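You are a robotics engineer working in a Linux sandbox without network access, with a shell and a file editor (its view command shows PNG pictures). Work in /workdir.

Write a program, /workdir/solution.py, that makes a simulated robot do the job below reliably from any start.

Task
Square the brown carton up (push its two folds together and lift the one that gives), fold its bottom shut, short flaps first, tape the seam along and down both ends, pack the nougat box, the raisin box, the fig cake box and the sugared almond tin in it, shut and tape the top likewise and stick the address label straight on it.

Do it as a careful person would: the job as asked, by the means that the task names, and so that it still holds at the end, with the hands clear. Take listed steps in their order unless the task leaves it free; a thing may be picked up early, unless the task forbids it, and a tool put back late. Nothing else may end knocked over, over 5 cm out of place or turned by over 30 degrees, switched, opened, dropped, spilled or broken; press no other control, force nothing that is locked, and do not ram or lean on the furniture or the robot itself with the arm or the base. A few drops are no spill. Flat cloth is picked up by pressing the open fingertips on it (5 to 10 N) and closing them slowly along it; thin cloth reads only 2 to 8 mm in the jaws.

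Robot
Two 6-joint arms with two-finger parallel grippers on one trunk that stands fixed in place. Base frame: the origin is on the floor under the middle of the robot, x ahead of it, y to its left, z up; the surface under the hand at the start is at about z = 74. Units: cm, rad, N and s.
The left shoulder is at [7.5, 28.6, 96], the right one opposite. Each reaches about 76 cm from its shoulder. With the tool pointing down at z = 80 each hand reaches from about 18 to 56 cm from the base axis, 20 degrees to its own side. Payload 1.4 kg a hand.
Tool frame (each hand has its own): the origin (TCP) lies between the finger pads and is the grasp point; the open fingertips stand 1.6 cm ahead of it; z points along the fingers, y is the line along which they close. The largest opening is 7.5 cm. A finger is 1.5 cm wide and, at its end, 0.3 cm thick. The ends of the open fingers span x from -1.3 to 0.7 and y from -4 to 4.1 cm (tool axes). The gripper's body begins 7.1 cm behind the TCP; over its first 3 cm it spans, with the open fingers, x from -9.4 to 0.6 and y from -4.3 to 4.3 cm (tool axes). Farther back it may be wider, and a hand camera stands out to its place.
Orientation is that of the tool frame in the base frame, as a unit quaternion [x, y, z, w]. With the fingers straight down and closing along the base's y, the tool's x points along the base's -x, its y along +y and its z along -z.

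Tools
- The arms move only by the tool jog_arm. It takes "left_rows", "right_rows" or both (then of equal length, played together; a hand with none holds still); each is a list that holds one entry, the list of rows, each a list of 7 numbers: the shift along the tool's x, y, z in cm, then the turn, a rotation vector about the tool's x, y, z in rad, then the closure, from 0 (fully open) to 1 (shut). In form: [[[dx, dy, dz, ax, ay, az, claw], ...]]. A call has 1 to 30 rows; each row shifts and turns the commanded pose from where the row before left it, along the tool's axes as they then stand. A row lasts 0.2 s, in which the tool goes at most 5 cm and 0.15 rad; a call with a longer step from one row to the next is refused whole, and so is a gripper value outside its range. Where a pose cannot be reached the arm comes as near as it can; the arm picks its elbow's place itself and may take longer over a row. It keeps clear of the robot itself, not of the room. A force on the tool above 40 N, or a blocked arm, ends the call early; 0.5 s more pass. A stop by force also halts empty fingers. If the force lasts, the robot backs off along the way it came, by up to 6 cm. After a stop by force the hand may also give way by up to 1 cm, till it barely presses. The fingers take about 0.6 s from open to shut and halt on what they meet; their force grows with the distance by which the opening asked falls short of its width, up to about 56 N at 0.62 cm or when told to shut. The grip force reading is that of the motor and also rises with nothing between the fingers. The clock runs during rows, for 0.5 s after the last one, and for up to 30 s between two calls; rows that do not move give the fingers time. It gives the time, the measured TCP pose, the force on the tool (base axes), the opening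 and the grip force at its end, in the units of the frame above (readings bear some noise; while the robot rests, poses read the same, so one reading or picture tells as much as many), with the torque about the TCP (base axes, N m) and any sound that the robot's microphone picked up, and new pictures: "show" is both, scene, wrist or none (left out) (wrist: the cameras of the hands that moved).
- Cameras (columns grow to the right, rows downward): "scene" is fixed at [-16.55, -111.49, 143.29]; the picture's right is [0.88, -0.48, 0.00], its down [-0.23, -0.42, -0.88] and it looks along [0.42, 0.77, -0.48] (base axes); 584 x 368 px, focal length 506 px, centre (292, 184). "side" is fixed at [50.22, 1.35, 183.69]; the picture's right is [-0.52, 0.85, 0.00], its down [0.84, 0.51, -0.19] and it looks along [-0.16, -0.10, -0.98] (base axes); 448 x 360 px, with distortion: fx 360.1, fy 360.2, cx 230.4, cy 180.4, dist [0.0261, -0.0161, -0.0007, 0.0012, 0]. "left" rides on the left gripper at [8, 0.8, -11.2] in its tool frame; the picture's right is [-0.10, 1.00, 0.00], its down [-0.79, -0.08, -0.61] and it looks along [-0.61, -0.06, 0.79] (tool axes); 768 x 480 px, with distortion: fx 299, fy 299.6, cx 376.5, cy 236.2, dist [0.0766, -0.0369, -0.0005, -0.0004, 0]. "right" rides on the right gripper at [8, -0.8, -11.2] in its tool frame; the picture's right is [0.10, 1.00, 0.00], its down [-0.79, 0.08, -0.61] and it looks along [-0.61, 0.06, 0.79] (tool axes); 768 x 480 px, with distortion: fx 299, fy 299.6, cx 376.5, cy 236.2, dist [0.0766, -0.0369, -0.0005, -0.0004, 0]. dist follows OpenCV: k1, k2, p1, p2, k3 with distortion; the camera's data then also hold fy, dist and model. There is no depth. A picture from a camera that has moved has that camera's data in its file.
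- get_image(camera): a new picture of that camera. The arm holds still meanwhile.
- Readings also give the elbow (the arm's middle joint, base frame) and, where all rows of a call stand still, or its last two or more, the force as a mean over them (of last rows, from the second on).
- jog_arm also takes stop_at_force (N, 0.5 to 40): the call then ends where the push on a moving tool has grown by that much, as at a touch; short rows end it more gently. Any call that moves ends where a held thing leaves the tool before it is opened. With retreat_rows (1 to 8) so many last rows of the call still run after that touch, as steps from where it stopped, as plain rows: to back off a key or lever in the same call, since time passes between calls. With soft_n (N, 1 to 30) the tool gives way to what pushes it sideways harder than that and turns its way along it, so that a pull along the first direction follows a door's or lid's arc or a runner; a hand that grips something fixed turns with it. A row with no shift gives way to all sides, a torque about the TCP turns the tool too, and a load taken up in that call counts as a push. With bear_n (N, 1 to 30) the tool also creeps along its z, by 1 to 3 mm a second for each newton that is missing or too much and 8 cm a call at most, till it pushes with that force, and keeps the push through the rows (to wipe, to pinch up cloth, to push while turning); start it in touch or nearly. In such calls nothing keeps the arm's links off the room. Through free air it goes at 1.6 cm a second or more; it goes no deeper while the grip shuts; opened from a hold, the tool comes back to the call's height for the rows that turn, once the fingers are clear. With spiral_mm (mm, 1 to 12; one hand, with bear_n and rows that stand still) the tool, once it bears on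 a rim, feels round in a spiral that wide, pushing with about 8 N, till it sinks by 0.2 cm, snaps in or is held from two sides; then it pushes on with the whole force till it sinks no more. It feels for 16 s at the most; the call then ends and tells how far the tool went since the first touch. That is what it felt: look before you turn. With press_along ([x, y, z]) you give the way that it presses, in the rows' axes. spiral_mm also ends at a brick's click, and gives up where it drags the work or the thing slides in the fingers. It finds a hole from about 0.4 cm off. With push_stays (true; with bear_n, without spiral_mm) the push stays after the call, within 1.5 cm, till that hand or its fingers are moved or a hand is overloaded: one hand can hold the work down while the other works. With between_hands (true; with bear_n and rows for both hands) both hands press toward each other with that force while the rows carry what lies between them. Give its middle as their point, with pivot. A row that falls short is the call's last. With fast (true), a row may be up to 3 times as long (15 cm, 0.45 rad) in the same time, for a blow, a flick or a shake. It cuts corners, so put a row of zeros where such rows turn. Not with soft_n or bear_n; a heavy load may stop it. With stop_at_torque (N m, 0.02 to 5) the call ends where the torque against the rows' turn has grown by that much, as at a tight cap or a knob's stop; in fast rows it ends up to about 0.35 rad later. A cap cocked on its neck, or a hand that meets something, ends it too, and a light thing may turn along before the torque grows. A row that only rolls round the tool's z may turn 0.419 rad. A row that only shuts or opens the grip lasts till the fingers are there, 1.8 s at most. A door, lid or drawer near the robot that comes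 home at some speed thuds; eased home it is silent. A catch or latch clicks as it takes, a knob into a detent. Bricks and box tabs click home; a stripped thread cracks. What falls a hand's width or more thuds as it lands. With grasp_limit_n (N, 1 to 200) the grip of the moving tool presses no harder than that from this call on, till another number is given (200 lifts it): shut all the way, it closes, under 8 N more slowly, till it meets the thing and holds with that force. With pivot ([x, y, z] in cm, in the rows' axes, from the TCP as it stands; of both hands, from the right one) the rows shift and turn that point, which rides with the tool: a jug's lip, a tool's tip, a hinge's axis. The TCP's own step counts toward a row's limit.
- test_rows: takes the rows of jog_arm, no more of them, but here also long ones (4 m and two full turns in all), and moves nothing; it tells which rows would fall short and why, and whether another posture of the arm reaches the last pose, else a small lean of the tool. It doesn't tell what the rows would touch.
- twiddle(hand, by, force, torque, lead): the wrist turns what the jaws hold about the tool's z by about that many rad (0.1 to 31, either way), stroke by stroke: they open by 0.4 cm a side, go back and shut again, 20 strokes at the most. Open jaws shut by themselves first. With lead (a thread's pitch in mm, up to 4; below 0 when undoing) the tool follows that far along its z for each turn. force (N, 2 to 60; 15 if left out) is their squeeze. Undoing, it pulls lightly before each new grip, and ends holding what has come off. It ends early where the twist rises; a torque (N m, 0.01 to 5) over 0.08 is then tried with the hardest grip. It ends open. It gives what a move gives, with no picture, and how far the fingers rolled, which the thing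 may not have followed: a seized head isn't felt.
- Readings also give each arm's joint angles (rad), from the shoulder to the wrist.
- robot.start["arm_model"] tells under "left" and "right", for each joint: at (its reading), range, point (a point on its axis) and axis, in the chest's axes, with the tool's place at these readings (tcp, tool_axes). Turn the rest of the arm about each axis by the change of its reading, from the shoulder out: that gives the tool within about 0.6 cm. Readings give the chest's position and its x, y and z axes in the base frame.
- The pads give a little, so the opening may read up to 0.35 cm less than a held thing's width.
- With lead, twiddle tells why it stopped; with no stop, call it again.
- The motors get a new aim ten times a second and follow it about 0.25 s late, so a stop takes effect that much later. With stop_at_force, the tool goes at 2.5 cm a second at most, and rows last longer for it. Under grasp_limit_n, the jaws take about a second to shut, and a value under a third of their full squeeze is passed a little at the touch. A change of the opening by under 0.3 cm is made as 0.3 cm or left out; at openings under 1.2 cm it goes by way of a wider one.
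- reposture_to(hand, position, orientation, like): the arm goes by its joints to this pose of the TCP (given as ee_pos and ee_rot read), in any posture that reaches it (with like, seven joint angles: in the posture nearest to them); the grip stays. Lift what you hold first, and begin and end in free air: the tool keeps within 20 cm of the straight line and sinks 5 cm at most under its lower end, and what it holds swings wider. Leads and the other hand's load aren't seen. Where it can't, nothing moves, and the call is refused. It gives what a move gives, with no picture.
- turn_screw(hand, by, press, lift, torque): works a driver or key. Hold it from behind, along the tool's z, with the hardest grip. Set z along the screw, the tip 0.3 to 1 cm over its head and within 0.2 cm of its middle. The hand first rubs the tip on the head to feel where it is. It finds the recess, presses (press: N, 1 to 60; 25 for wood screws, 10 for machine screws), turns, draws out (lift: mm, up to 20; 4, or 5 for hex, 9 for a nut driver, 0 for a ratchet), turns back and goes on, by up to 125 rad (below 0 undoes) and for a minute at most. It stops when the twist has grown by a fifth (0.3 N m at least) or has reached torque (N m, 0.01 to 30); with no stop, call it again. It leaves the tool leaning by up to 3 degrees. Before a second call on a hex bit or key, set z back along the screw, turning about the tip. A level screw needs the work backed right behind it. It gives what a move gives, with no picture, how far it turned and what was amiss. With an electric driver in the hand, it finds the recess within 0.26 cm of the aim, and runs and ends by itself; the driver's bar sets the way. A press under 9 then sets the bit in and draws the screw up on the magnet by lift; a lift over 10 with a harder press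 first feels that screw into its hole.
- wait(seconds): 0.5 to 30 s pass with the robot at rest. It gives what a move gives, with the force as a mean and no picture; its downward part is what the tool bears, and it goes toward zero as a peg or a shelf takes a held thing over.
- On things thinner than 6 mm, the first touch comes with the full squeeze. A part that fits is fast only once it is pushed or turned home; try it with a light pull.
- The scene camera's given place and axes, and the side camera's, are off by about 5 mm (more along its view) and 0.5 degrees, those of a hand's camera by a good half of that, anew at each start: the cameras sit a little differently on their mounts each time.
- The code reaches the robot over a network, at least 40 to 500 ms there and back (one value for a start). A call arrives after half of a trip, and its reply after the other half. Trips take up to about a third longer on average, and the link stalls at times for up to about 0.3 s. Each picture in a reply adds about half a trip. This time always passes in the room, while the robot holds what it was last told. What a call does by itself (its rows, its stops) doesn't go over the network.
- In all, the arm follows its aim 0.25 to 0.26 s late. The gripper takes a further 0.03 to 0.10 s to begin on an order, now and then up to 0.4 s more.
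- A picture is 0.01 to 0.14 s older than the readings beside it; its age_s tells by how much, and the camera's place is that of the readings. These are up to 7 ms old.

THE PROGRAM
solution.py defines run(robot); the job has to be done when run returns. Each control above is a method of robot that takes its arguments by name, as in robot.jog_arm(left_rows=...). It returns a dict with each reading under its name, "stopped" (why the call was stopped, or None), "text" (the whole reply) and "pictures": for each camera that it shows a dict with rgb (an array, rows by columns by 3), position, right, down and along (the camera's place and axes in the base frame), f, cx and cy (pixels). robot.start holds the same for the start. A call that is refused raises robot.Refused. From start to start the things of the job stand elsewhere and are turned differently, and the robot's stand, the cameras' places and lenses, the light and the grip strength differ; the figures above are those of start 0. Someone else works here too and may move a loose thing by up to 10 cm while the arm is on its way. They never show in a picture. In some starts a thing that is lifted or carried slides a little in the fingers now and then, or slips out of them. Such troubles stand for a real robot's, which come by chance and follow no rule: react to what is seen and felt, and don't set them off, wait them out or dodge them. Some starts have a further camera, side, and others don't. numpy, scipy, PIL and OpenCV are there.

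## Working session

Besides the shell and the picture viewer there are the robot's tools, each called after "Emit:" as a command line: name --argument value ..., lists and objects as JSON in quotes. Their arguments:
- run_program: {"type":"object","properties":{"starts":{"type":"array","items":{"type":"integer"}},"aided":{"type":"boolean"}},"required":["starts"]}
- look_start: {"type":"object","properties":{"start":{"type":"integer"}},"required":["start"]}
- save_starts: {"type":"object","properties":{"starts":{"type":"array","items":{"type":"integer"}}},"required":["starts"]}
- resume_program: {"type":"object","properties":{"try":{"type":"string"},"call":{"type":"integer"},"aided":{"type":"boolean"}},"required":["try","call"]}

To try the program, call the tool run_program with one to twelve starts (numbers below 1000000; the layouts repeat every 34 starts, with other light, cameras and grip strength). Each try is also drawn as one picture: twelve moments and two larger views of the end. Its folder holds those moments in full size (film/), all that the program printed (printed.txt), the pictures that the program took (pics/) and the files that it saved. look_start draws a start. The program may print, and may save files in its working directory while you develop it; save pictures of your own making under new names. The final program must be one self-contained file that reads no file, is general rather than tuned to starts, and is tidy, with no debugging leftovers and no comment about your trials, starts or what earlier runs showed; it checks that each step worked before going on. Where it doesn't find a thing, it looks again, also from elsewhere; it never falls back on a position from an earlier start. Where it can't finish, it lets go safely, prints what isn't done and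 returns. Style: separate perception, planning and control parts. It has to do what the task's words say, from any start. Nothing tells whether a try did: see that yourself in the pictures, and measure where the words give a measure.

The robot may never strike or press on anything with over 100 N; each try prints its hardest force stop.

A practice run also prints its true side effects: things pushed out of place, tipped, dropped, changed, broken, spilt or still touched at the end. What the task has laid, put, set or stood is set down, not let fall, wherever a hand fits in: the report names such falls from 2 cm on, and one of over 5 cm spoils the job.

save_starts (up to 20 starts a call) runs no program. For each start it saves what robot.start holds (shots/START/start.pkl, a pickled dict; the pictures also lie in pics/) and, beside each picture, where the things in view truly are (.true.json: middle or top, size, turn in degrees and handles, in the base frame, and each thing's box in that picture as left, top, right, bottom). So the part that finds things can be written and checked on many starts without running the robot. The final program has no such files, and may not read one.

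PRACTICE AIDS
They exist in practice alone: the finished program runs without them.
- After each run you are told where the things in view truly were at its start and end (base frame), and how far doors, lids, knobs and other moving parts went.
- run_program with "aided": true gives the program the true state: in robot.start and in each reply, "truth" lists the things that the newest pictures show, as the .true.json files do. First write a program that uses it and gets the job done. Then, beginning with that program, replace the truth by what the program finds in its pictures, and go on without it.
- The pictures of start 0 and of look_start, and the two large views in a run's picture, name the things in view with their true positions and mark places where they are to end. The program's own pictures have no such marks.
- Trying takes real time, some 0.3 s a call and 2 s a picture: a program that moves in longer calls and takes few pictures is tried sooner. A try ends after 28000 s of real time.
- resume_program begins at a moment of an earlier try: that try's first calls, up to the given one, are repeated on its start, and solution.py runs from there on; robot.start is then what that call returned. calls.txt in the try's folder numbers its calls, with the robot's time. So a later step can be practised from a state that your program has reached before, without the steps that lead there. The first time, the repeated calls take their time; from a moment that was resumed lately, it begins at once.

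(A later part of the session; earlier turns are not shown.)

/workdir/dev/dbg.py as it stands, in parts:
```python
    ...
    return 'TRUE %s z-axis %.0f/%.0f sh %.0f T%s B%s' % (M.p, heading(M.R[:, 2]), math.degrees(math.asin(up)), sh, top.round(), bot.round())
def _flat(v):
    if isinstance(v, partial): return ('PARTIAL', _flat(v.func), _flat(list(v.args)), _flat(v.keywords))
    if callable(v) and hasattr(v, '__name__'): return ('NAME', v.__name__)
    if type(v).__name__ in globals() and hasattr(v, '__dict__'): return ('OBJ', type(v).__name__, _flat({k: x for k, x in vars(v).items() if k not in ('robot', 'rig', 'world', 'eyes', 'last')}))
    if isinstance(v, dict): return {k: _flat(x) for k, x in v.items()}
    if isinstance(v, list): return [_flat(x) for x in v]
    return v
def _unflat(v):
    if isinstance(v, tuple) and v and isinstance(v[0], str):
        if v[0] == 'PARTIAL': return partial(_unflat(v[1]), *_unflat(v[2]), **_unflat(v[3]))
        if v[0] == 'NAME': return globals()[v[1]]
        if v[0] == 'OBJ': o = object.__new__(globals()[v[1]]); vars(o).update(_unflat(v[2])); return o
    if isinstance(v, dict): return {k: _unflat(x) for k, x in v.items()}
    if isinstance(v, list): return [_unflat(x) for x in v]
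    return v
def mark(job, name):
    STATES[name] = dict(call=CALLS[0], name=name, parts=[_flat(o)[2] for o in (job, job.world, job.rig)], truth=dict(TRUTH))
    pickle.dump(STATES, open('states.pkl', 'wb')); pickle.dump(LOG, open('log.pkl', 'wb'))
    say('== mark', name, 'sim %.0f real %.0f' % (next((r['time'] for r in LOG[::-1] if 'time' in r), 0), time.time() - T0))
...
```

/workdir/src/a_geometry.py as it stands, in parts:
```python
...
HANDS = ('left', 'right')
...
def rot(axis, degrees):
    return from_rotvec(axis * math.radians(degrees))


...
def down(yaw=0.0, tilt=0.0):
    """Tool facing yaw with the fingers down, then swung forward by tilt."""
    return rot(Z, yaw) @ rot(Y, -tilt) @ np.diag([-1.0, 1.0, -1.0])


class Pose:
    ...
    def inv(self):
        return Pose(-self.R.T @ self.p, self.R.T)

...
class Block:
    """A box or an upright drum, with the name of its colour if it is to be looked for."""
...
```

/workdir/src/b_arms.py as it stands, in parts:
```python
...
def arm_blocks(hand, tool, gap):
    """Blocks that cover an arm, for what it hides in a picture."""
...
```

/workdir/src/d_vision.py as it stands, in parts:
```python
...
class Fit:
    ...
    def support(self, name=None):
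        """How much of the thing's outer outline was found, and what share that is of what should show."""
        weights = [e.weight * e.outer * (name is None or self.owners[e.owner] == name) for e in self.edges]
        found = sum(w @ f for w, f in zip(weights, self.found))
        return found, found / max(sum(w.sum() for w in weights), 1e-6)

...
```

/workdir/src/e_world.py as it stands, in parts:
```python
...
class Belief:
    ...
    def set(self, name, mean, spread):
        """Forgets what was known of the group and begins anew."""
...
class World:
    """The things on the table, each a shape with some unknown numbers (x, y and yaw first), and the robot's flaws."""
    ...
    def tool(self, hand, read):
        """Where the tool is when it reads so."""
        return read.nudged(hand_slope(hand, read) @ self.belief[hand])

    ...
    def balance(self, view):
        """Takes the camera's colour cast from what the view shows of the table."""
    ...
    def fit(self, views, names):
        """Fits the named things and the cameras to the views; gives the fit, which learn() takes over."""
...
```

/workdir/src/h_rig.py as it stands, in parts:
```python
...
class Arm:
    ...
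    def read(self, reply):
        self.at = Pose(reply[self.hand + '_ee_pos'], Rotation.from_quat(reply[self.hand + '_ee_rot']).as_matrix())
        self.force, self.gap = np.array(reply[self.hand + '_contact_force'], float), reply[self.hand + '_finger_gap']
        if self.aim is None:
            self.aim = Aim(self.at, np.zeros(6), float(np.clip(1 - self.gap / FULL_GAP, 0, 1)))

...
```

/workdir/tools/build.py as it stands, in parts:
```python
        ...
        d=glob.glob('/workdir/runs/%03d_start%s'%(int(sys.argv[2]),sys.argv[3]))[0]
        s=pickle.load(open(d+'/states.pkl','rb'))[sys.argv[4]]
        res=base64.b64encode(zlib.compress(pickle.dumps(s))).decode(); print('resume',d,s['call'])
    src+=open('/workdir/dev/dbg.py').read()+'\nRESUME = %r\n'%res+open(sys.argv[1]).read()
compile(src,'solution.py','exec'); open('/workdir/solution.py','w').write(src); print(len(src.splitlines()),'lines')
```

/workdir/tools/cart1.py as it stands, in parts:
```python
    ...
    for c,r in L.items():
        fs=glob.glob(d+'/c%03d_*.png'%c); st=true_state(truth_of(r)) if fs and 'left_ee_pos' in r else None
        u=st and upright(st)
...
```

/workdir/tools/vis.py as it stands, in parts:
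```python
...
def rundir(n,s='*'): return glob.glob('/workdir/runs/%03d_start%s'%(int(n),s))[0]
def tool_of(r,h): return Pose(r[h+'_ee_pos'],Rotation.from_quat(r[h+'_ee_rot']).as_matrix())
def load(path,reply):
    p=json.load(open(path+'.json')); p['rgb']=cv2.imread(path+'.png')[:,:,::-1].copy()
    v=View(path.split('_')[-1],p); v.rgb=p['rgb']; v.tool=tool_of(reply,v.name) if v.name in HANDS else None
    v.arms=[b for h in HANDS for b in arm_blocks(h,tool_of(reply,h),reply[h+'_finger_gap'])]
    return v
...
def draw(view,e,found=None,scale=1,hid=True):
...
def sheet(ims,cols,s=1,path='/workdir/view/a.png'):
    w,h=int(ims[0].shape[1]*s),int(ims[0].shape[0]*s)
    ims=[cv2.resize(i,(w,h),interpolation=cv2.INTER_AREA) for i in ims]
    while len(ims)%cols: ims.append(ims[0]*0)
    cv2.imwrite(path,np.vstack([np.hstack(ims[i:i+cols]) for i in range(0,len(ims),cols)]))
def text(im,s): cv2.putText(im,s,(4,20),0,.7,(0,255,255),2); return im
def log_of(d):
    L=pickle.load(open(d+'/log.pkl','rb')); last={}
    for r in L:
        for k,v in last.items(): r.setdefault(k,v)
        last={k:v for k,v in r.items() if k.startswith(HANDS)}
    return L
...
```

```bash
cd /workdir && for s in 42 35 20; do echo "== $s"; cut -c1-220 runs/097_start$s/trace.txt; cat runs/097_start$s/printed.txt | head -20; done
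```

```text
== 42
#0 find carton [44.5 -12.2 -0.5] 163 0.77 TRUE [44.7 -12 74.7] z-axis -0/0 sh 88 T[0 nan nan nan] B[0 0 -0 0] 2s
#0 find table [25.1 54.9 -0.3] 70 0.75 0s
#0 find poster [72.4 -13 -0.2] 120 0.92 2s
#22 find gun [49.4 -42.1 13.4] 141 0.72 TRUE [46.1 -43.6 76.9] y10.0 t0 1s
#22 find feeder [54.9 23.1 -0 ] 242 0.75 TRUE [55.2 23 81.5] y-90.0 t0 1s
#22 find nougat box [39.3 37.2 82.6] 61 0.61 TRUE [39.6 37.1 75.2] y-98.0 t0 1s
#22 find fig cake box [28.8 12 -84.9] 56 0.84 TRUE [29.1 12.1 75.5] y95.0 t0 1s
#22 find raisin box [32.7 23.4 22.3] 83 0.84 TRUE [32.9 23.4 75.8] y22.0 t0 1s
#22 find sugared almond tin [50.2 34.5 0 ] 34 0.54 TRUE [50.3 34.2 76.9] y-42.0 t0 0s
#22 == mark survey sim 43 real 60
#22 left [0.4 0.4 -0.4 2.3 -0.2 1.1 0.3 0 ] [0.6 -0 0.1]
#22 right [0.3 0.5 0.4 2.6 -1.2 -0.4 0.5 -0.3] [1.1 0 0 ]
#28 flat [-0 -4 -0] [0.4 -3.5 1.1] [0.1 4.4 10.3] TRUE [44.9 -14.7 74.6] z-axis 1/0 sh 88 T[nan 0 nan 0] B[0 0 -0 0]
#31 flat [3 -4 0] [2.2 -4.6 1 ] [-3.4 2.3 11.5] TRUE [46.5 -15.8 74.6] z-axis 0/0 sh 88 T[nan 0 nan 0] B[0 0 -0 0]
#34 flat [0 0 0] [1.4 0.1 1.1] [1.7 -3.7 13.6] TRUE [46 -11.8 74.6] z-axis 0/0 sh 88 T[nan 0 nan 0] B[0 0 -0 0]
#38 [44.9 -11.6 -0.4]
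#46 straight [-0 -4 -0] [0.9 -3.1 1.1] [0 5.1 10.4] TRUE [46.5 -14.7 74.6] z-axis -1/0 sh 88 T[nan 0 nan 0] B[0 0 -0 0]
#49 straight [3 -4 0] [3.9 -4.4 0.9] [-5.8 1.7 15.4] TRUE [49.4 -16.3 74.6] z-axis -6/0 sh 88 T[nan 0 nan 0] B[0 0 -0 0]
#52 straight [0 0 0] [1.9 0.6 1.1] [1.4 -2.7 11.4] TRUE [47.7 -12 74.6] z-axis -5/0 sh 88 T[nan 0 nan 0] B[0 0 -0 0]
#56 [45 -12.2 -2.6]
#64 back [-0 -4 -0] [0.8 -3.1 1.1] [2.1 4.2 11.2] TRUE [47.2 -14.9 74.6] z-axis -4/0 sh 88 T[nan 0 nan 0] B[0 0 -0 0]
#67 back [3 -4 0] [2.1 -4.6 1 ] [-5.4 1.8 12.1] TRUE [48.4 -16.3 74.6] z-axis -4/0 sh 88 T[nan 0 nan 0] B[0 0 -0 0]
#70 back [0 0 0] [1.1 -0.1 1.1] [3.3 -1.7 13.3] TRUE [47.6 -12.6 74.6] z-axis -4/0 sh 88 T[nan 0 nan 0] B[0 0 -0 0]
#74 [46.6 -12.2 -4.8]
#82 side [-0 -4 -0] [0.5 -4 0.9] [0.1 3 9.1] TRUE [47.6 -16.2 74.6] z-axis -5/0 sh 88 T[nan 0 nan 0] B[0 0 -0 0]
#84 side [3 -4 0] [3.1 -4.3 0.8] [-3.8 1.2 11 ] TRUE [50.2 -16.6 74.6] z-axis -7/0 sh 88 T[nan 0 nan 0] B[0 0 -0 0]
#87 side [0 0 0] [0.8 0.4 0.9] [3.1 -1.8 5.8] TRUE [48.1 -12.4 74.6] z-axis -7/0 sh 88 T[nan 0 nan 0] B[0 0 -0 0]
#91 [46.7 -12.5 -5.7]
#99 sideback [-0 -4 -0] [0.4 -3.8 0.8] [1.2 3.1 4.8] TRUE [48 -15.8 74.6] z-axis -5/0 sh 88 T[nan 0 nan 0] B[0 0 -0 0]
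#102 sideback [3 -4 0] [3.2 -4.5 0.7] [-4.9 -0.2 9.9] TRUE [50.7 -16.8 74.6] z-axis -8/0 sh 88 T[nan 0 nan 0] B[0 0 -0 0]
#105 sideback [0 0 0] [0.7 0.7 0.8] [1.5 0.1 6 ] TRUE [48.4 -12 74.6] z-axis -8/0 sh 88 T[nan 0 nan 0] B[0 0 -0 0]
#109 [47.3 -12.3 -7.3]
#109 == mark end sim 169 real 226
== 35
#0 find carton [49.4 -10.6 102.8] 171 0.78 TRUE [48.9 -10.9 74.7] z-axis 103/-0 sh 88 T[0 0 nan 0] B[0 0 nan 0] 3s
#0 find table [25 50.5 0 ] 141 0.92 1s
#0 find poster [72.2 -22.9 -5 ] 89 0.87 3s
#22 find gun [50.1 -50.3 0.2] 117 0.73 TRUE [46.4 -51.1 76.9] y-3.0 t0 1s
#22 find feeder [56 14.7 -11.1] 255 0.78 TRUE [55.7 14.3 81.5] y-101.0 t0 1s
#22 find nougat box [45.3 19 -84.6] 84 0.56 TRUE [44.6 18.9 75.2] y-85.0 t0 1s
#22 find fig cake box [33.8 9.5 -9.1] 76 0.85 TRUE [33.5 9.4 75.5] y171.0 t0 1s
#22 find raisin box [33 21.3 -31.9] 95 0.84 TRUE [32.8 20.9 75.8] y148.0 t0 1s
#22 find sugared almond tin [43.2 35.4 0 ] 33 0.53 TRUE [42.4 34.7 76.9] y53.0 t0 0s
#22 == mark survey sim 46 real 66
#22 left [0.7 0.8 -0.7 0.5 -2.3 2.4 0.4 -0 ] [0.3 0.7 0.4]
#22 right [0.4 0.6 0.3 1.7 -0.7 3.1 0.7 -0.4] [0.9 0.3 0.1]
#22 == mark end sim 46 real 66
== 20
#0 find carton [41 -19.4 -13.3] 141 0.73 TRUE [41.2 -18.8 74.6] z-axis -13/-0 sh 88 T[0 nan nan 0] B[0 0 -0 0] 3s
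#0 find table [19.6 49.6 -0 ] 82 0.82 1s
#0 find poster [57.9 -31.4 3.3] 104 0.89 2s
#22 find gun [41 -50.2 14.9] 97 0.68 TRUE [37.7 -51.4 76.9] y10.0 t0 1s
#22 find feeder [53.2 22.1 -16.4] 265 0.79 TRUE [53.2 22.2 81.5] y-106.0 t0 1s
#22 find nougat box [33.9 26.9 40.8] 100 0.71 TRUE [33.9 26.8 75.2] y-139.0 t0 1s
#22 find fig cake box [24.7 9 -62.6] 48 0.83 TRUE [24.7 9.1 75.5] y117.0 t0 1s
#22 find raisin box [35 9.1 -57.9] 81 0.86 TRUE [34.9 9.3 75.8] y-58.0 t0 1s
#22 find sugared almond tin [47.5 8.9 -0 ] 61 0.65 TRUE [47 9 76.9] y-177.0 t0 0s
#22 == mark survey sim 39 real 57
#22 left [-0.3 0.1 -0.3 -1.6 2.1 3 0.4 0.1] [-0.7 -0 0.7]
#22 right [0.3 0.2 0.3 -1.2 -1.5 1.8 0.2 0.3] [-0.1 0.2 0.2]
#22 == mark end sim 39 real 57
```

```bash
cd /workdir && cat tools/vis.py; ls runs/097_start42 | head -80 | tr '\n' ' '
```

```text
import sys,json,glob,pickle,time,os
os.environ.setdefault('OPENBLAS_NUM_THREADS','1')
for _f in sorted(glob.glob('/workdir/src/[a-z]_*.py')): exec(compile(open(_f).read(),_f,'exec'))
np.set_printoptions(precision=2,suppress=True,linewidth=200)
def rundir(n,s='*'): return glob.glob('/workdir/runs/%03d_start%s'%(int(n),s))[0]
def tool_of(r,h): return Pose(r[h+'_ee_pos'],Rotation.from_quat(r[h+'_ee_rot']).as_matrix())
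def load(path,reply):
    p=json.load(open(path+'.json')); p['rgb']=cv2.imread(path+'.png')[:,:,::-1].copy()
    v=View(path.split('_')[-1],p); v.rgb=p['rgb']; v.tool=tool_of(reply,v.name) if v.name in HANDS else None
    v.arms=[b for h in HANDS for b in arm_blocks(h,tool_of(reply,h),reply[h+'_finger_gap'])]
    return v
def things(s):
    T={}
    for f in [f for k in range(s%34,1000,34) for f in glob.glob('/workdir/shots/%d/pics/*.true.json'%k)]:
        j=json.load(open(f))
        for t in (j if isinstance(j,list) else j['things']): T[t['name']]=t
    return T
def draw(view,e,found=None,scale=1,hid=True):
    im=cv2.resize(view.rgb[:,:,::-1],None,fx=scale,fy=scale,interpolation=cv2.INTER_CUBIC)
    if hid:
        g=np.stack(np.meshgrid(np.arange(im.shape[1]),np.arange(im.shape[0])),-1)/scale
        m=view.hidden(g,np.median(e.distance) if len(e.distance) else 200); im[m,0]=np.minimum(im[m,0].astype(int)+70,255)
    for i,(u,a,o) in enumerate(zip(e.uv,e.along,e.outer)):
        f=1 if found is None else found[i]
        col=((0,255,0) if o else (255,255,0)) if f>0.35 else ((0,0,255) if o else (255,0,255))
        cv2.line(im,*[tuple((((u+k*a+0.5)*scale-0.5)*16).round().astype(int).tolist()) for k in (-.3,.3)],col,1,cv2.LINE_AA,4)
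    return im
def sheet(ims,cols,s=1,path='/workdir/view/a.png'):
    w,h=int(ims[0].shape[1]*s),int(ims[0].shape[0]*s)
    ims=[cv2.resize(i,(w,h),interpolation=cv2.INTER_AREA) for i in ims]
    while len(ims)%cols: ims.append(ims[0]*0)
    cv2.imwrite(path,np.vstack([np.hstack(ims[i:i+cols]) for i in range(0,len(ims),cols)]))
def text(im,s): cv2.putText(im,s,(4,20),0,.7,(0,255,255),2); return im
def log_of(d):
    L=pickle.load(open(d+'/log.pkl','rb')); last={}
    for r in L:
        for k,v in last.items(): r.setdefault(k,v)
        last={k:v for k,v in r.items() if k.startswith(HANDS)}
    return L
def start_views(s):
    r=pickle.load(open('/workdir/shots/%d/start.pkl'%s,'rb')); V={}
    for n,p in r['pictures'].items():
        v=V[n]=View(n,p); v.tool=tool_of(r,n) if n in HANDS else None; v.rgb=p['rgb']; v.arms=[b for h in HANDS for b in arm_blocks(h,tool_of(r,h),r[h+'_finger_gap'])]
    return r,V
def true_flat(T):
    t=T['brown carton back wall']; return on_table(*t['centre'][:2],heading(-np.array(t['axis'])))@Pose((0,4,0))
def true_blocks(T):
    b=carton_blocks(lying(true_flat(T),88),88)
    if 'address label' in T: t=T['address label']; b+=feeder_blocks(on_table(*t['centre'][:2],t['yaw']+90))
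    for n in GOODS:
        if n in T: b+=goods_blocks(n,on_table(*T[n]['centre'][:2],T[n]['yaw']))
    return b
def truth_of(r):
    return {t['name'].replace('brown carton ', '').replace('brown carton', 'front wall'):t for t in r.get('truth') or []}
def true_state(T):
    """middle pose (z toward top), shear, top flaps, bottom flaps; None if too few parts"""
    th=next((T[k]['now'] for k in ('left wall','right wall') if k in T),None)
    if th is None: return None
    cs=cos_sin; d=vec(-cs(th)[0],cs(th)[1],0); n=vec(cs(th)[1],cs(th)[0],0)
    mid={'front':(vec(0,-7.5,0),-Y),'back':(vec(0,-7.5,0)+15*d,Y),'left':(vec(11,-7.5,0)+7.5*d,n),'right':(vec(-11,-7.5,0)+7.5*d,-n)}
    a,b=[],[]
    for w,(c,out) in mid.items():
        if w+' wall' in T: a.append(c); b.append(T[w+' wall']['centre'])
        for end,sg in (('bottom',-1),('top',1)):
            t=T.get('%s %s flap'%(w,end))
            if t:
                co,si=cs(t['now']); a.append(c+Z*sg*((4.8 if w in('front','back') else 4.4)+3.75*co)-out*3.75*si); b.append(t['centre'])
    if len(a)<4: return None
    a,b=np.array(a),np.array(b,float); R=Rotation.align_vectors(b-b.mean(0),a-a.mean(0))[0].as_matrix(); K=Pose(b.mean(0)-R@a.mean(0),R)
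    fl=lambda end:np.array([T.get('%s %s flap'%(w,end),{}).get('now',np.nan) for w in ('left','back','right','front')])
    return K@Pose((-7.5*cs(th)[0],-7.5+7.5*cs(th)[1],0)),90-th,fl('top'),fl('bottom')
def upright(st):
    """x,y,yaw,shear,upper flaps; height; lower flaps"""
    M,sh,top,bot=st
    if M.R[2,2]>0.97: return np.r_[M.p[:2],M.yaw,sh,top],M.p[2]-74,bot
    if M.R[2,2]<-0.97: return np.r_[M.p[:2],M.yaw,-sh,bot[[0,3,2,1]]],M.p[2]-74,top[[0,3,2,1]]

def oracle(s,goods=True):
    """a world with the true layout"""
    S=pickle.load(open('/workdir/tools/surv_s.pkl','rb'))[s%34]; T=things(s); W=World()
    if s%34==8: S['table'][1]=55
    for n in ('table','gun','poster'): W.put(n,LOOKS[n][0],S[n],[.3]*3)
    F=true_flat(T)@Pose(Y*3.5); W.put('carton',flat_carton,(*F.p[:2],F.yaw),[.3]*3)
    t=T['address label']; W.put('feeder',feeder_blocks,(*t['centre'][:2],wrap(t['yaw']+90)),[.3]*3)
    for n in GOODS if goods else ():
        if n in T: W.put(n,LOOKS[n][0],(*T[n]['centre'][:2],T[n]['yaw']),[.3]*3)
    return W
c002_right.json c002_right.png c004_left.json c004_left.png c006_right.json c006_right.png c008_left.json c008_left.png c010_right.json c010_right.png c012_left.json c012_left.png c014_right.json c014_right.png c016_left.json c016_left.png c018_right.json c018_right.png c020_left.json c020_left.png c021_scene.json c021_scene.png c022_side.json c022_side.png c028_scene.json c028_scene.png c031_scene.json c031_scene.png c034_scene.json c034_scene.png c036_right.json c036_right.png c037_scene.json c037_scene.png c038_side.json c038_side.png c046_scene.json c046_scene.png c049_scene.json c049_scene.png c052_scene.json c052_scene.png c054_right.json c054_right.png c055_scene.json c055_scene.png c056_side.json c056_side.png c064_scene.json c064_scene.png c067_scene.json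 c067_scene.png c070_scene.json c070_scene.png c072_right.json c072_right.png c073_scene.json c073_scene.png c074_side.json c074_side.png c082_scene.json c082_scene.png c084_scene.json c084_scene.png c087_scene.json c087_scene.png c089_right.json c089_right.png c090_scene.json c090_scene.png c091_side.json c091_side.png c099_scene.json c099_scene.png c102_scene.json c102_scene.png c105_scene.json c105_scene.png c107_right.json c107_right.png 
```

```bash
cd /workdir && cat >> tools/vis.py <<'E'

exec(open('/workdir/dev/dbg.py').read().split('#FLAT')[1])
def world_of(d,name):
    s=pickle.load(open(d+'/states.pkl','rb'))[name]; W=World(); vars(W).update(_unflat(s['parts'][1])); return W
def view_of(d,call,W):
    L=log_of(d); f=glob.glob(d+'/c%03d_*.png'%call)[0][:-4]; r=L[[x['call'] for x in L].index(call)]
    v=load(f,r); v.arms=[b for h in HANDS for b in arm_blocks(h,W.tool(h,tool_of(r,h)),r[h+'_finger_gap'])]
    if v.name in HANDS:
        k=v.tool@W.tool(v.name,v.tool).inv(); v.arms=[Block(k@b.pose,2*b.half,None,b.form) for b in v.arms]
    W.balance(v); return v
E
python3 - <<'E'
import re
s=open('/workdir/dev/dbg.py').read()
s=s.replace("def _flat(v):","#FLAT\ndef _flat(v):").replace("def mark(job, name):","#FLAT\ndef mark(job, name):")
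open('/workdir/dev/dbg.py','w').write(s)
E
cat > /tmp/t1.py <<'E'
exec(open('/workdir/tools/vis.py').read())
d=rundir(97,42); W=world_of(d,'survey')
W.belief.set('carton',(44.9,-11.6,-0.4),(2,2,5))
V=[view_of(d,c,W) for c in (54,55,56)]
for vs in (V,V[:1],V[1:2],V[2:]):
    f=W.fit(vs,['carton']); print([v.name for v in vs],f.numbers,f.support(),f.score,f.surprise)
f=W.fit(V,['carton'])
sheet([cv2.resize(draw(v,e,k),(768,480)) for v,e,k in zip(V,f.edges,f.found)],2)
E
python3 /tmp/t1.py
```

```text
['right', 'scene', 'side'] {'carton': array([ 45.  , -12.25,  -2.56])} (np.float64(119.16770779837978), np.float64(0.814235665889605)) 132.0370953857275 1.3338040309366423
['right'] {'carton': array([ 44.92, -11.74,  -2.03])} (np.float64(27.008804585249734), np.float64(0.8440251432890542)) 37.21092553884728 0.4463391573587432
['scene'] {'carton': array([ 45.01, -12.67,  -3.17])} (np.float64(53.22528186545793), np.float64(0.8481181573736948)) 59.82166625055112 0.5536276868582897
['side'] {'carton': array([ 45.02, -12.04,  -1.92])} (np.float64(40.146812676731585), np.float64(0.7941815254727068)) 42.21122965402353 0.3046642776438868
```

View /workdir/view/a.png

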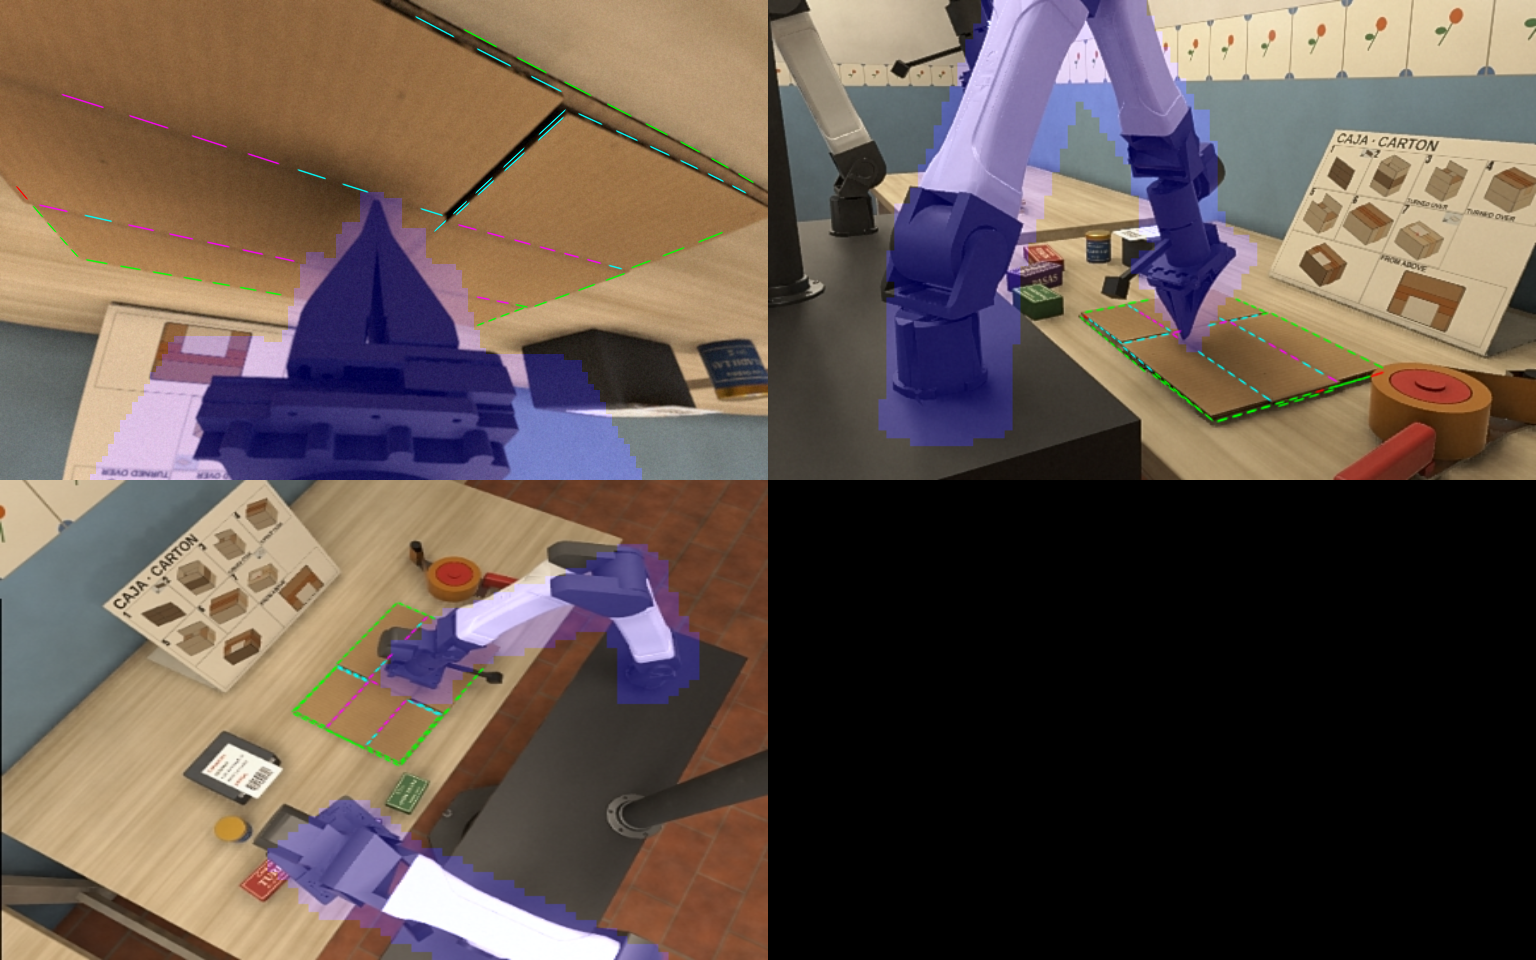

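```bash
cd /workdir && sed -n 1,113p dev/exp.py | cut -c1-260; grep -n "def kn" -A8 dev/debug.py | head -5; cat tools/plan1.py
```

```text
def experiment(rig, s):
    stage = s['stage'] if s else 0
    if stage < 1:
        square(rig); mark(rig, 'square', stage=1)
        T = lambda x, z: tip_at((x, -3.9, z), rot(Y, -25) @ down(-90))
        rig.move(left=rig.goal('left').ahead(-1), speed=6)
        rig.move(left=[T(36, 78), T(36, 75)], speed=6, rest=1)
        rig.move(left=[Push(T(36, 74.4), (0, 0, -3)), Push(T(40.5, 74.4), (1.2, 0, -3))], speed=3, rest=1)
        rig.move(left=[T(40.3, 76), T(33, 82), T(30, 90)], speed=6, show='scene'); kn(rig, 'pushed', [])
    if stage < 2:
        T0 = true_box()
        H = Pose((50.5, -4, 81.9)) if DRY else Pose(T0.p, rot(Z, heading(T0.R[:, 2])))
        upend(rig, H, (*A.p[:2], -26)); mark(rig, 'up', stage=2)
    if stage < 2.2:
        travel(rig, 'right', PARK['right'], [open_hull(across(*A.p[:2], -26), 17.15)])
        crease(rig, -1, 17.15); crease(rig, 1, 17.15); mark(rig, 'creased', stage=2.2)
    S = across(*A.p[:2], -26)
    if stage < 2.5:
        fold(rig, S, 11.17, 16.75, 18, (38, 55, 75, 98, 122))
    if stage < 3:
        rig.call('wait', seconds=2)
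        unfold(rig, folder(S, 11.17, 16.75))
        first(rig, 17.15)
    if stage < 4:
        second(rig, 17.15)
    if stage < 5:
        S = stand(*B.p[:2], 5)
        fold(rig, S, 7.67, 17.15, 28, (45, 60, 75, 84)); rig.call('wait', seconds=3)
        hands = folder(S, 7.67, 17.15)
        both(rig, [hands(70), hands(45, 0, 0, 1), hands(30, 0, 3, 2)], speed=8, show='scene'); kn(rig, 'free', []); mark(rig, 'longs', stage=5)
    if stage < 6:
        take_gun(rig, [lid(across(*B.p[:2], -85), 17.15)]); mark(rig, 'gun', stage=6)
    if stage < 7:
        hold_shut(rig, 17.15); mark(rig, 'held', stage=7)
    if stage < 12: tape(rig, 17.15, stage)
    S = across(58, -10, -87)
    if stage < 13: put_gun(rig, [Block(S.shifted(Z * 8.7), (16, 23, 17.4))]); mark(rig, 'gunback', stage=13)
    for n, c, y in (('nougat box', (39.6, 37.1, 75.2), -98), ('raisin box', (32.9, 23.4, 75.8), 22), ('fig cake box', (29.1, 12.1, 75.5) if stage < 13.2 else (30, 34.5, 75.5), 95 if stage < 13.2 else 90), ('sugared almond tin', (50.3, 34.2, 76.9), -42)):
        if stage < 16: TRUTH.setdefault(n, dict(centre=c, yaw=y, call=0))
    if stage < 13.2:
        park(rig, 'fig cake box', Pose((30, 34.5, TABLE), rot(Z, 90)), [Block(S.shifted(Z * 8.7), (16, 23, 17.4))]); mark(rig, 'parked', stage=13.2)
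    if stage < 13.6:
        topple(rig, stand(58, -10, 8), Pose((46, -4, TABLE))); mark(rig, 'toppled', stage=13.6)
    if stage < 14:
        T0 = true_box()
        H = Pose((46.5, -4, 85.3)) if DRY else Pose(T0.p, rot(Z, heading(-T0.R[:, 2])))
        upend(rig, H, (44, -4, 10), half=7.67, depth=15.2, zg=11.0, lean=9, t0=60); mark(rig, 'over', stage=14)
    if stage < 15:
        bring(rig, stand(44, -4, 10), Pose((40, -2.5, TABLE), rot(Z, 55)), 9.95); mark(rig, 'brought', stage=15)
    for i, n in enumerate(GOODS):
        if stage < 16 + i:
            pack(rig, n, stand(40, -2.5, 55)); mark(rig, 'pack%d' % i, stage=16 + i)
    TOP = 9.95; B.p[:2] = 47, -12; B.R = rot(Z, -90)
    if stage < 20:
        travel(rig, 'right', PARK['right'], [open_hull(across(*A.p[:2], -26), TOP)])
        crease(rig, -1, TOP); crease(rig, 1, TOP); mark(rig, 'creased2', stage=20)
    if stage < 21:
        S = across(*A.p[:2], -26)
        fold(rig, S, 11.17, TOP - 0.4, 18, (38, 55, 75, 98, 110))
        rig.call('wait', seconds=2)
        unfold(rig, folder(S, 11.17, TOP - 0.4)); mark(rig, 'shorts2', stage=21)
    if stage < 22:
        first(rig, TOP); mark(rig, 'first2', stage=22)
    if stage < 23:
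        second(rig, TOP); mark(rig, 'second2', stage=23)
    if stage < 24:
        S = stand(*B.p[:2], 0)
        fold(rig, S, 7.67, TOP, 28, (45, 60, 75, 84)); rig.call('wait', seconds=3)
        hands = folder(S, 7.67, TOP)
        both(rig, [hands(70), hands(45, 0, 0, 1), hands(30, 0, 3, 2)], speed=8, show='scene'); kn(rig, 'free', []); mark(rig, 'longs2', stage=24)
    if stage < 25:
        take_gun(rig, [lid(across(*B.p[:2], -85), TOP)]); hold_shut(rig, TOP); mark(rig, 'held2', stage=25)
    if stage < 29:
        tape2(rig, TOP, stage, 26); mark(rig, 'taped2', stage=29)
    if stage < 30:
        S = across(*B.p[:2], -85)
        put_gun(rig, [Block(S.shifted(Z * 5.1), (16, 23, 10.2))]); mark(rig, 'gunback2', stage=30)
    if stage < 30:
        S = across(54, -11, -90); hull = [Block(S.shifted(Z * 5.1), (16, 23, 10.2)), GUN_BLOCK]
        travel(rig, 'right', PARK['right'], hull)
        for P in (eye_pose((40, 23, 98), (55, 23, 81.5)), eye_pose((36, 30, 86), (55, 23, 80)), eye_pose((36, 3, 100), (54, -11, 84))):
            travel(rig, 'left', P, hull, 0); rig.look('left')
        rig.look('right'); rig.look('scene'); print(TRUTH['address label'], TRUTH['label feeder'])
    if stage < 32:
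        S = across(54, -11, -90); hull = [Block(S.shifted(Z * 5.1), (16, 23, 10.2)), GUN_BLOCK]
        G = lambda x, z, t=68, y=23: tip_at((x, y, z), down(0, t) @ rot(Z, 90))
        P = G(51.1, 81.5)
        travel(rig, 'left', G(45, 82.5), hull, 0.6); rig.settle('left', show='wrist')
        travel(rig, 'right', eye_pose((44, -6, 94), (46, 23, 81.5), 20), hull, 0)
        rig.move(left=G(48.5, 81.7), speed=5, rest=1); rig.settle('left')
        rig.move(left=P, speed=4, rest=1); rig.settle('left', show='wrist'); rig.look('right')
        rig.move(left=1, rest=6, grasp_limit_n=40, show='both'); rig.look('right'); print(rig.gap, rig.force['left'])
        for x, z in ((50.5, 82.5), (49, 85), (47, 89), (44, 93)):
            rig.move(left=G(x, z), speed=4, rest=1, show='both'); rig.look('right'); print(CALLS[0], rig.force['left'], rig.error('left'), rig.reply.get('heard'), TRUTH['address label'])
        mark(rig, 'label', stage=32)
    if stage < 33:
        S = stand(54, -11.6, 0); top = 10.2; hull = [Block(S.shifted(Z * 5.1), (23, 16, 10.2)), GUN_BLOCK]
        L = lambda s: print(CALLS[0], s, rig.force['left'], rig.error('left'), rig.force['right'], rig.reply.get('heard'), [TRUTH['address label'][k] for k in ('centre', 'yaw', 'tilt', 'foot_top_z', 'call')])
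        G = lambda x, z, t=68: S @ tip_at((x, 3.0, top + z), down(0, t) @ rot(Z, 90))
        own = vec(0.5, 0, 1.6)
        D = lambda x, z, f=0, y=3.0: Push(S @ at_point((x, y, top + z), down(55, 42), own), (0, 0, -f), own)
        travel(rig, 'right', D(4, 4, 0, -6).pose, hull, 1)
        travel(rig, 'left', G(-1.7, 8), hull, load=np.array([[0, 0, 5, 4.0]])); rig.settle('left', show='both'); L('hover')
        rig.move(left=G(-1.7, 6.2), speed=3, rest=1, show='scene'); L('touch')
        rig.move(left=[G(-2.6, 4), G(-3.2, 2), G(-3.4, 0.9)], speed=3, rest=1); rig.settle('left', show='both'); L('laid')
        rig.move(right=[D(3.5, 2.5), D(3.5, 0.8)], speed=6); rig.settle('right')
        rig.move(right=[D(3.5, 0), D(3.5, 0, 5)], speed=3, rest=2, show='both'); L('pinned')
        rig.move(right=D(1.0, 0, 5), speed=3, rest=1, show='both'); L('swept')
        rig.move(left=(G(-3.4, 1.3), 0.85), rest=4, show='both'); L('opened')
        rig.move(left=[G(-6.5, 1.3), G(-9, 3.5)], speed=3, rest=1, show='both'); L('out')
        travel(rig, 'left', PARK['left'], hull)
        rig.move(right=D(-5, 0, 5), speed=3, rest=1, show='both'); L('swept')
        rig.move(right=[D(-5, 0.5), D(-5, 5)], speed=5, rest=1, show='both'); L('up'); mark(rig, 'stuck', stage=33)
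112:def kn(rig, s='', hands=HANDS):
113-    K, th = true_carton()
114-    hs = ' '.join('%s%s e%s F%s' % (h[0], rig.at[h].p.round(1), (rig.at[h].p - rig.goal(h).p).round(1), rig.force[h].round(0)) for h in hands)
115-    c = K @ vec(-7.5 * cs(th)[0], -7.5 + 7.5 * cs(th)[1], 0)
116-    print(re.sub(r'(?<=\d)\.(?=[ \]])', '', re.sub(r'\[ +', '[', re.sub(' +', ' ', '#%d %s W%.0f B%s T%s c%s x%s z%s | %s' % (CALLS[0], s, th, ''.join(' ' + ang(a + ' bottom flap') for a in ('left', 'right', 'front', 'back')),
exec(open('/workdir/tools/vis.py').read())
def show(p): return '%2.0f %3.0f %3.0f'%(*p.place.p[:2],p.place.yaw)
def why(W,p):
    """stance, hand and kind of the worst lack"""
    out=[]
    for i,st in enumerate(p.stances()):
        q=copy.copy(p); q.stances=lambda: [st]; q.footprints=lambda: []
        w=Plan.wants(q,W); names=[h[0]+k for h in HANDS if h in st for k in ('J','T','P','O','F')]+['apart']
        if w.max()>1.5: out.append('%d%s%.0f'%(i,names[w.argmax()],w.max()))
    q=copy.copy(p); q.stances=lambda: []
    w=Plan.wants(q,W)
    if w.max()>1.5: out.append(('edge' if w.argmax()%2 else 'thing')+':%.0f'%w.max())
    return ','.join(out)
if __name__=='__main__':
  for s in eval(sys.argv[1]):
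    W=oracle(s); t0=time.time(); line='%2d'%s
    if 'g' in sys.argv[2]: W.belief.set('gun',(60,-150,0),(1,1,1))
    def go(tag,plans,lee):
        global line
        w=tune(W,plans,vec(*lee)); 
        if tag in sys.argv[2]:
            line+=' |%s %s w%.1f %s'%(tag,show(plans[0]),w,';'.join(why(W,p) for p in plans))
            if 'v' in sys.argv[2]: line+=' '+' '.join('%s=%.0f'%(k,getattr(p,k)) for p in plans for k in p.FREE)
        return plans[0]
    sq=go('S',[Squaring(on_table(49.5,-9,0))],(8,10,12))
    if 'A' in sys.argv[2]: go('A',[Upending(on_table(41.5,-3.5,64),start=sq.fold@Pose((5.6,11,0))),Tucking(hinge=BOTTOM_UP)],(5,5,8))
    if 'B' in sys.argv[2] or 'T' in sys.argv[2]: b=go('B',[Sealing(on_table(46,-11,0),hinge=BOTTOM_UP,sequel=lambda p:Toppling(start=p))],(5,6,10))
    if 'T' in sys.argv[2]: t=go('T',[Toppling(on_table(47.3,-4,0),start=b.pushed.place@Pose(X))],(5,6,10)); go('R',[Righting(on_table(44,-4,10),start=t.place)],(5,6,10))
    if 'P' in sys.argv[2]: go('P',[Packing(on_table(40,-2.5,55))],(6,8,12))
    if 'a' in sys.argv[2]: go('a',[Tucking(on_table(41.5,-3.5,64),hinge=TOP_UP)],(5,5,8))
    if 'b' in sys.argv[2]: go('b',[Sealing(on_table(47,-12,0),hinge=TOP_UP,sequel=Labelling)],(5,6,10))
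    print(line,'%.0fs'%(time.time()-t0),flush=True)
```

```bash
cd /workdir && for r in 086 088 089 091 092 093 094 095; do d=$(ls -d runs/${r}_*); echo $d $(ls $d/*right*.png 2>/dev/null | xargs -n1 basename 2>/dev/null| tr '\n' ' '); done; ls runs/093*/ | head -30 | tr '\n' ' '; ls runs/093*/pics | head -50 | tr '\n' ' '
```

```text
runs/086_start42 c255_right.png
runs/088_start42 c255_right.png
runs/089_start42
runs/091_start42 c487_right.png c503_right.png
runs/092_start42 c487_right.png c504_right.png
runs/093_start42 c540_right.png c548_right.png
runs/094_start42 c551_right.png c553_right.png c555_right.png c557_right.png c559_right.png c561_right.png
runs/095_start42 c572_right.png c573_right.png c577_right.png c578_right.png
c513_scene.json c513_scene.png c514_scene.json c514_scene.png c516_scene.json c516_scene.png c517_scene.json c517_scene.png c518_scene.json c518_scene.png c520_scene.json c520_scene.png c521_scene.json c521_scene.png c525_scene.json c525_scene.png c526_scene.json c526_scene.png c527_scene.json c527_scene.png c528_scene.json c528_scene.png c529_scene.json c529_scene.png c530_scene.json c530_scene.png c532_scene.json c532_scene.png c533_left.json c533_left.png 589_scene.json 589_scene.png 590_scene.json 590_scene.png 591_scene.json 591_scene.png 593_scene.json 593_scene.png 594_scene.json 594_scene.png 595_scene.json 595_scene.png 597_scene.json 597_scene.png 598_scene.json 598_scene.png 602_scene.json 602_scene.png 603_scene.json 603_scene.png 604_scene.json 604_scene.png 605_scene.json 605_scene.png 606_scene.json 606_scene.png 607_scene.json 607_scene.png 609_scene.json 609_scene.png 610_left.json 610_left.png 610_scene.json 610_scene.png 614_scene.json 614_scene.png 617_right.json 617_right.png 617_scene.json 617_scene.png 620_left.json 620_left.png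 622_left.json 622_left.png 624_left.json 624_left.png 625_right.json 625_right.png 626_scene.json 626_scene.png 
```

```bash
cd /workdir && cat > /tmp/t2.py <<'E'
exec(open('/workdir/tools/vis.py').read())
fs=['091_start42/c487_right','091_start42/c503_right','093_start42/c533_left','094_start42/c561_right','095_start42/c572_left','095_start42/c578_right']
sheet([text(cv2.resize(cv2.imread('/workdir/runs/%s.png'%f),(768,480)),f) for f in fs],3,0.66)
E
python3 /tmp/t2.py
```

```text
[ WARN:0@0.288] global loadsave.cpp:275 findDecoder imread_('/workdir/runs/095_start42/c572_left.png'): can't open/read file: check file path/integrity
Traceback (most recent call last):
  File "/tmp/t2.py", line 3, in <module>
    sheet([text(cv2.resize(cv2.imread('/workdir/runs/%s.png'%f),(768,480)),f) for f in fs],3,0.66)
                ~~~~~~~~~~^^^^^^^^^^^^^^^^^^^^^^^^^^^^^^^^^^^^^^^^^^^^^^^^
cv2.error: OpenCV(4.12.0) /io/opencv/modules/imgproc/src/resize.cpp:4208: error: (-215:Assertion failed) !ssize.empty() in function 'resize'
```

```bash
cd /workdir && ls runs/095_start42/*left.png | xargs -n1 basename | tr '\n' ' '; sed -i "s/c572_left/$(ls runs/095_start42/*left.png | head -1 | xargs basename | cut -d. -f1)/" /tmp/t2.py; python3 /tmp/t2.py
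```

```text
c564_left.png c567_left.png c568_left.png c574_left.png c575_left.png 
```

View /workdir/view/a.png

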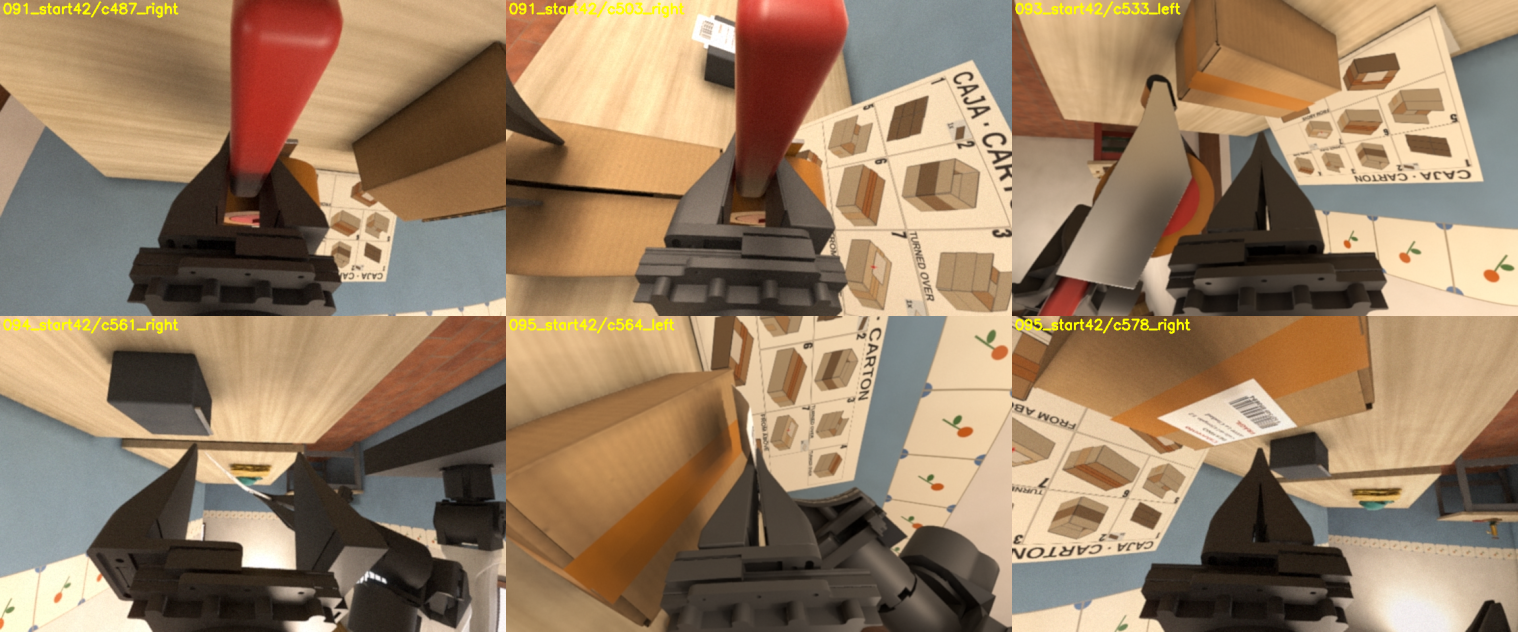

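```bash
cd /workdir && cat > /tmp/t3.py <<'E'
exec(open('/workdir/tools/vis.py').read())
ims=[]
for s,(x,y,yaw) in {42:(46.1,-43.6,10),35:(46.4,-51.1,-3),20:(37.7,-51.4,10)}.items():
    d=rundir(97,s); W=world_of(d,'survey')
    V=[view_of(d,c,W) for c in (2,6,10,14,18)]
    f=W.fit(V,['gun','carton','poster']); print(s,f.numbers['gun'],[round(float((e.weight*(f.owners[e.owner]=='gun')).sum())) for e in f.edges])
    k=np.argsort([-(e.weight*(f.owners[e.owner]=='gun')).sum() for e in f.edges])[:2]
    for i in k:
        im=draw(V[i],f.edges[i],f.found[i],2,False); uv=f.edges[i].uv[f.owners[f.edges[i].owner]=='gun']; c=((uv.max(0)+uv.min(0))).astype(int)
        im=cv2.copyMakeBorder(im,400,400,400,400,0); ims.append(im[c[1]+400-250:c[1]+400+250,c[0]+400-260:c[0]+400+260])
sheet(ims,3)
E
python3 /tmp/t3.py
```

```text
42 [ 49.48 -42.11  13.38] [56, 7, 0, 38, 51]
35 [ 50.16 -50.11   0.43] [48, 0, 0, 24, 52]
20 [ 41.1  -50.11  14.24] [45, 0, 0, 35, 42]
```

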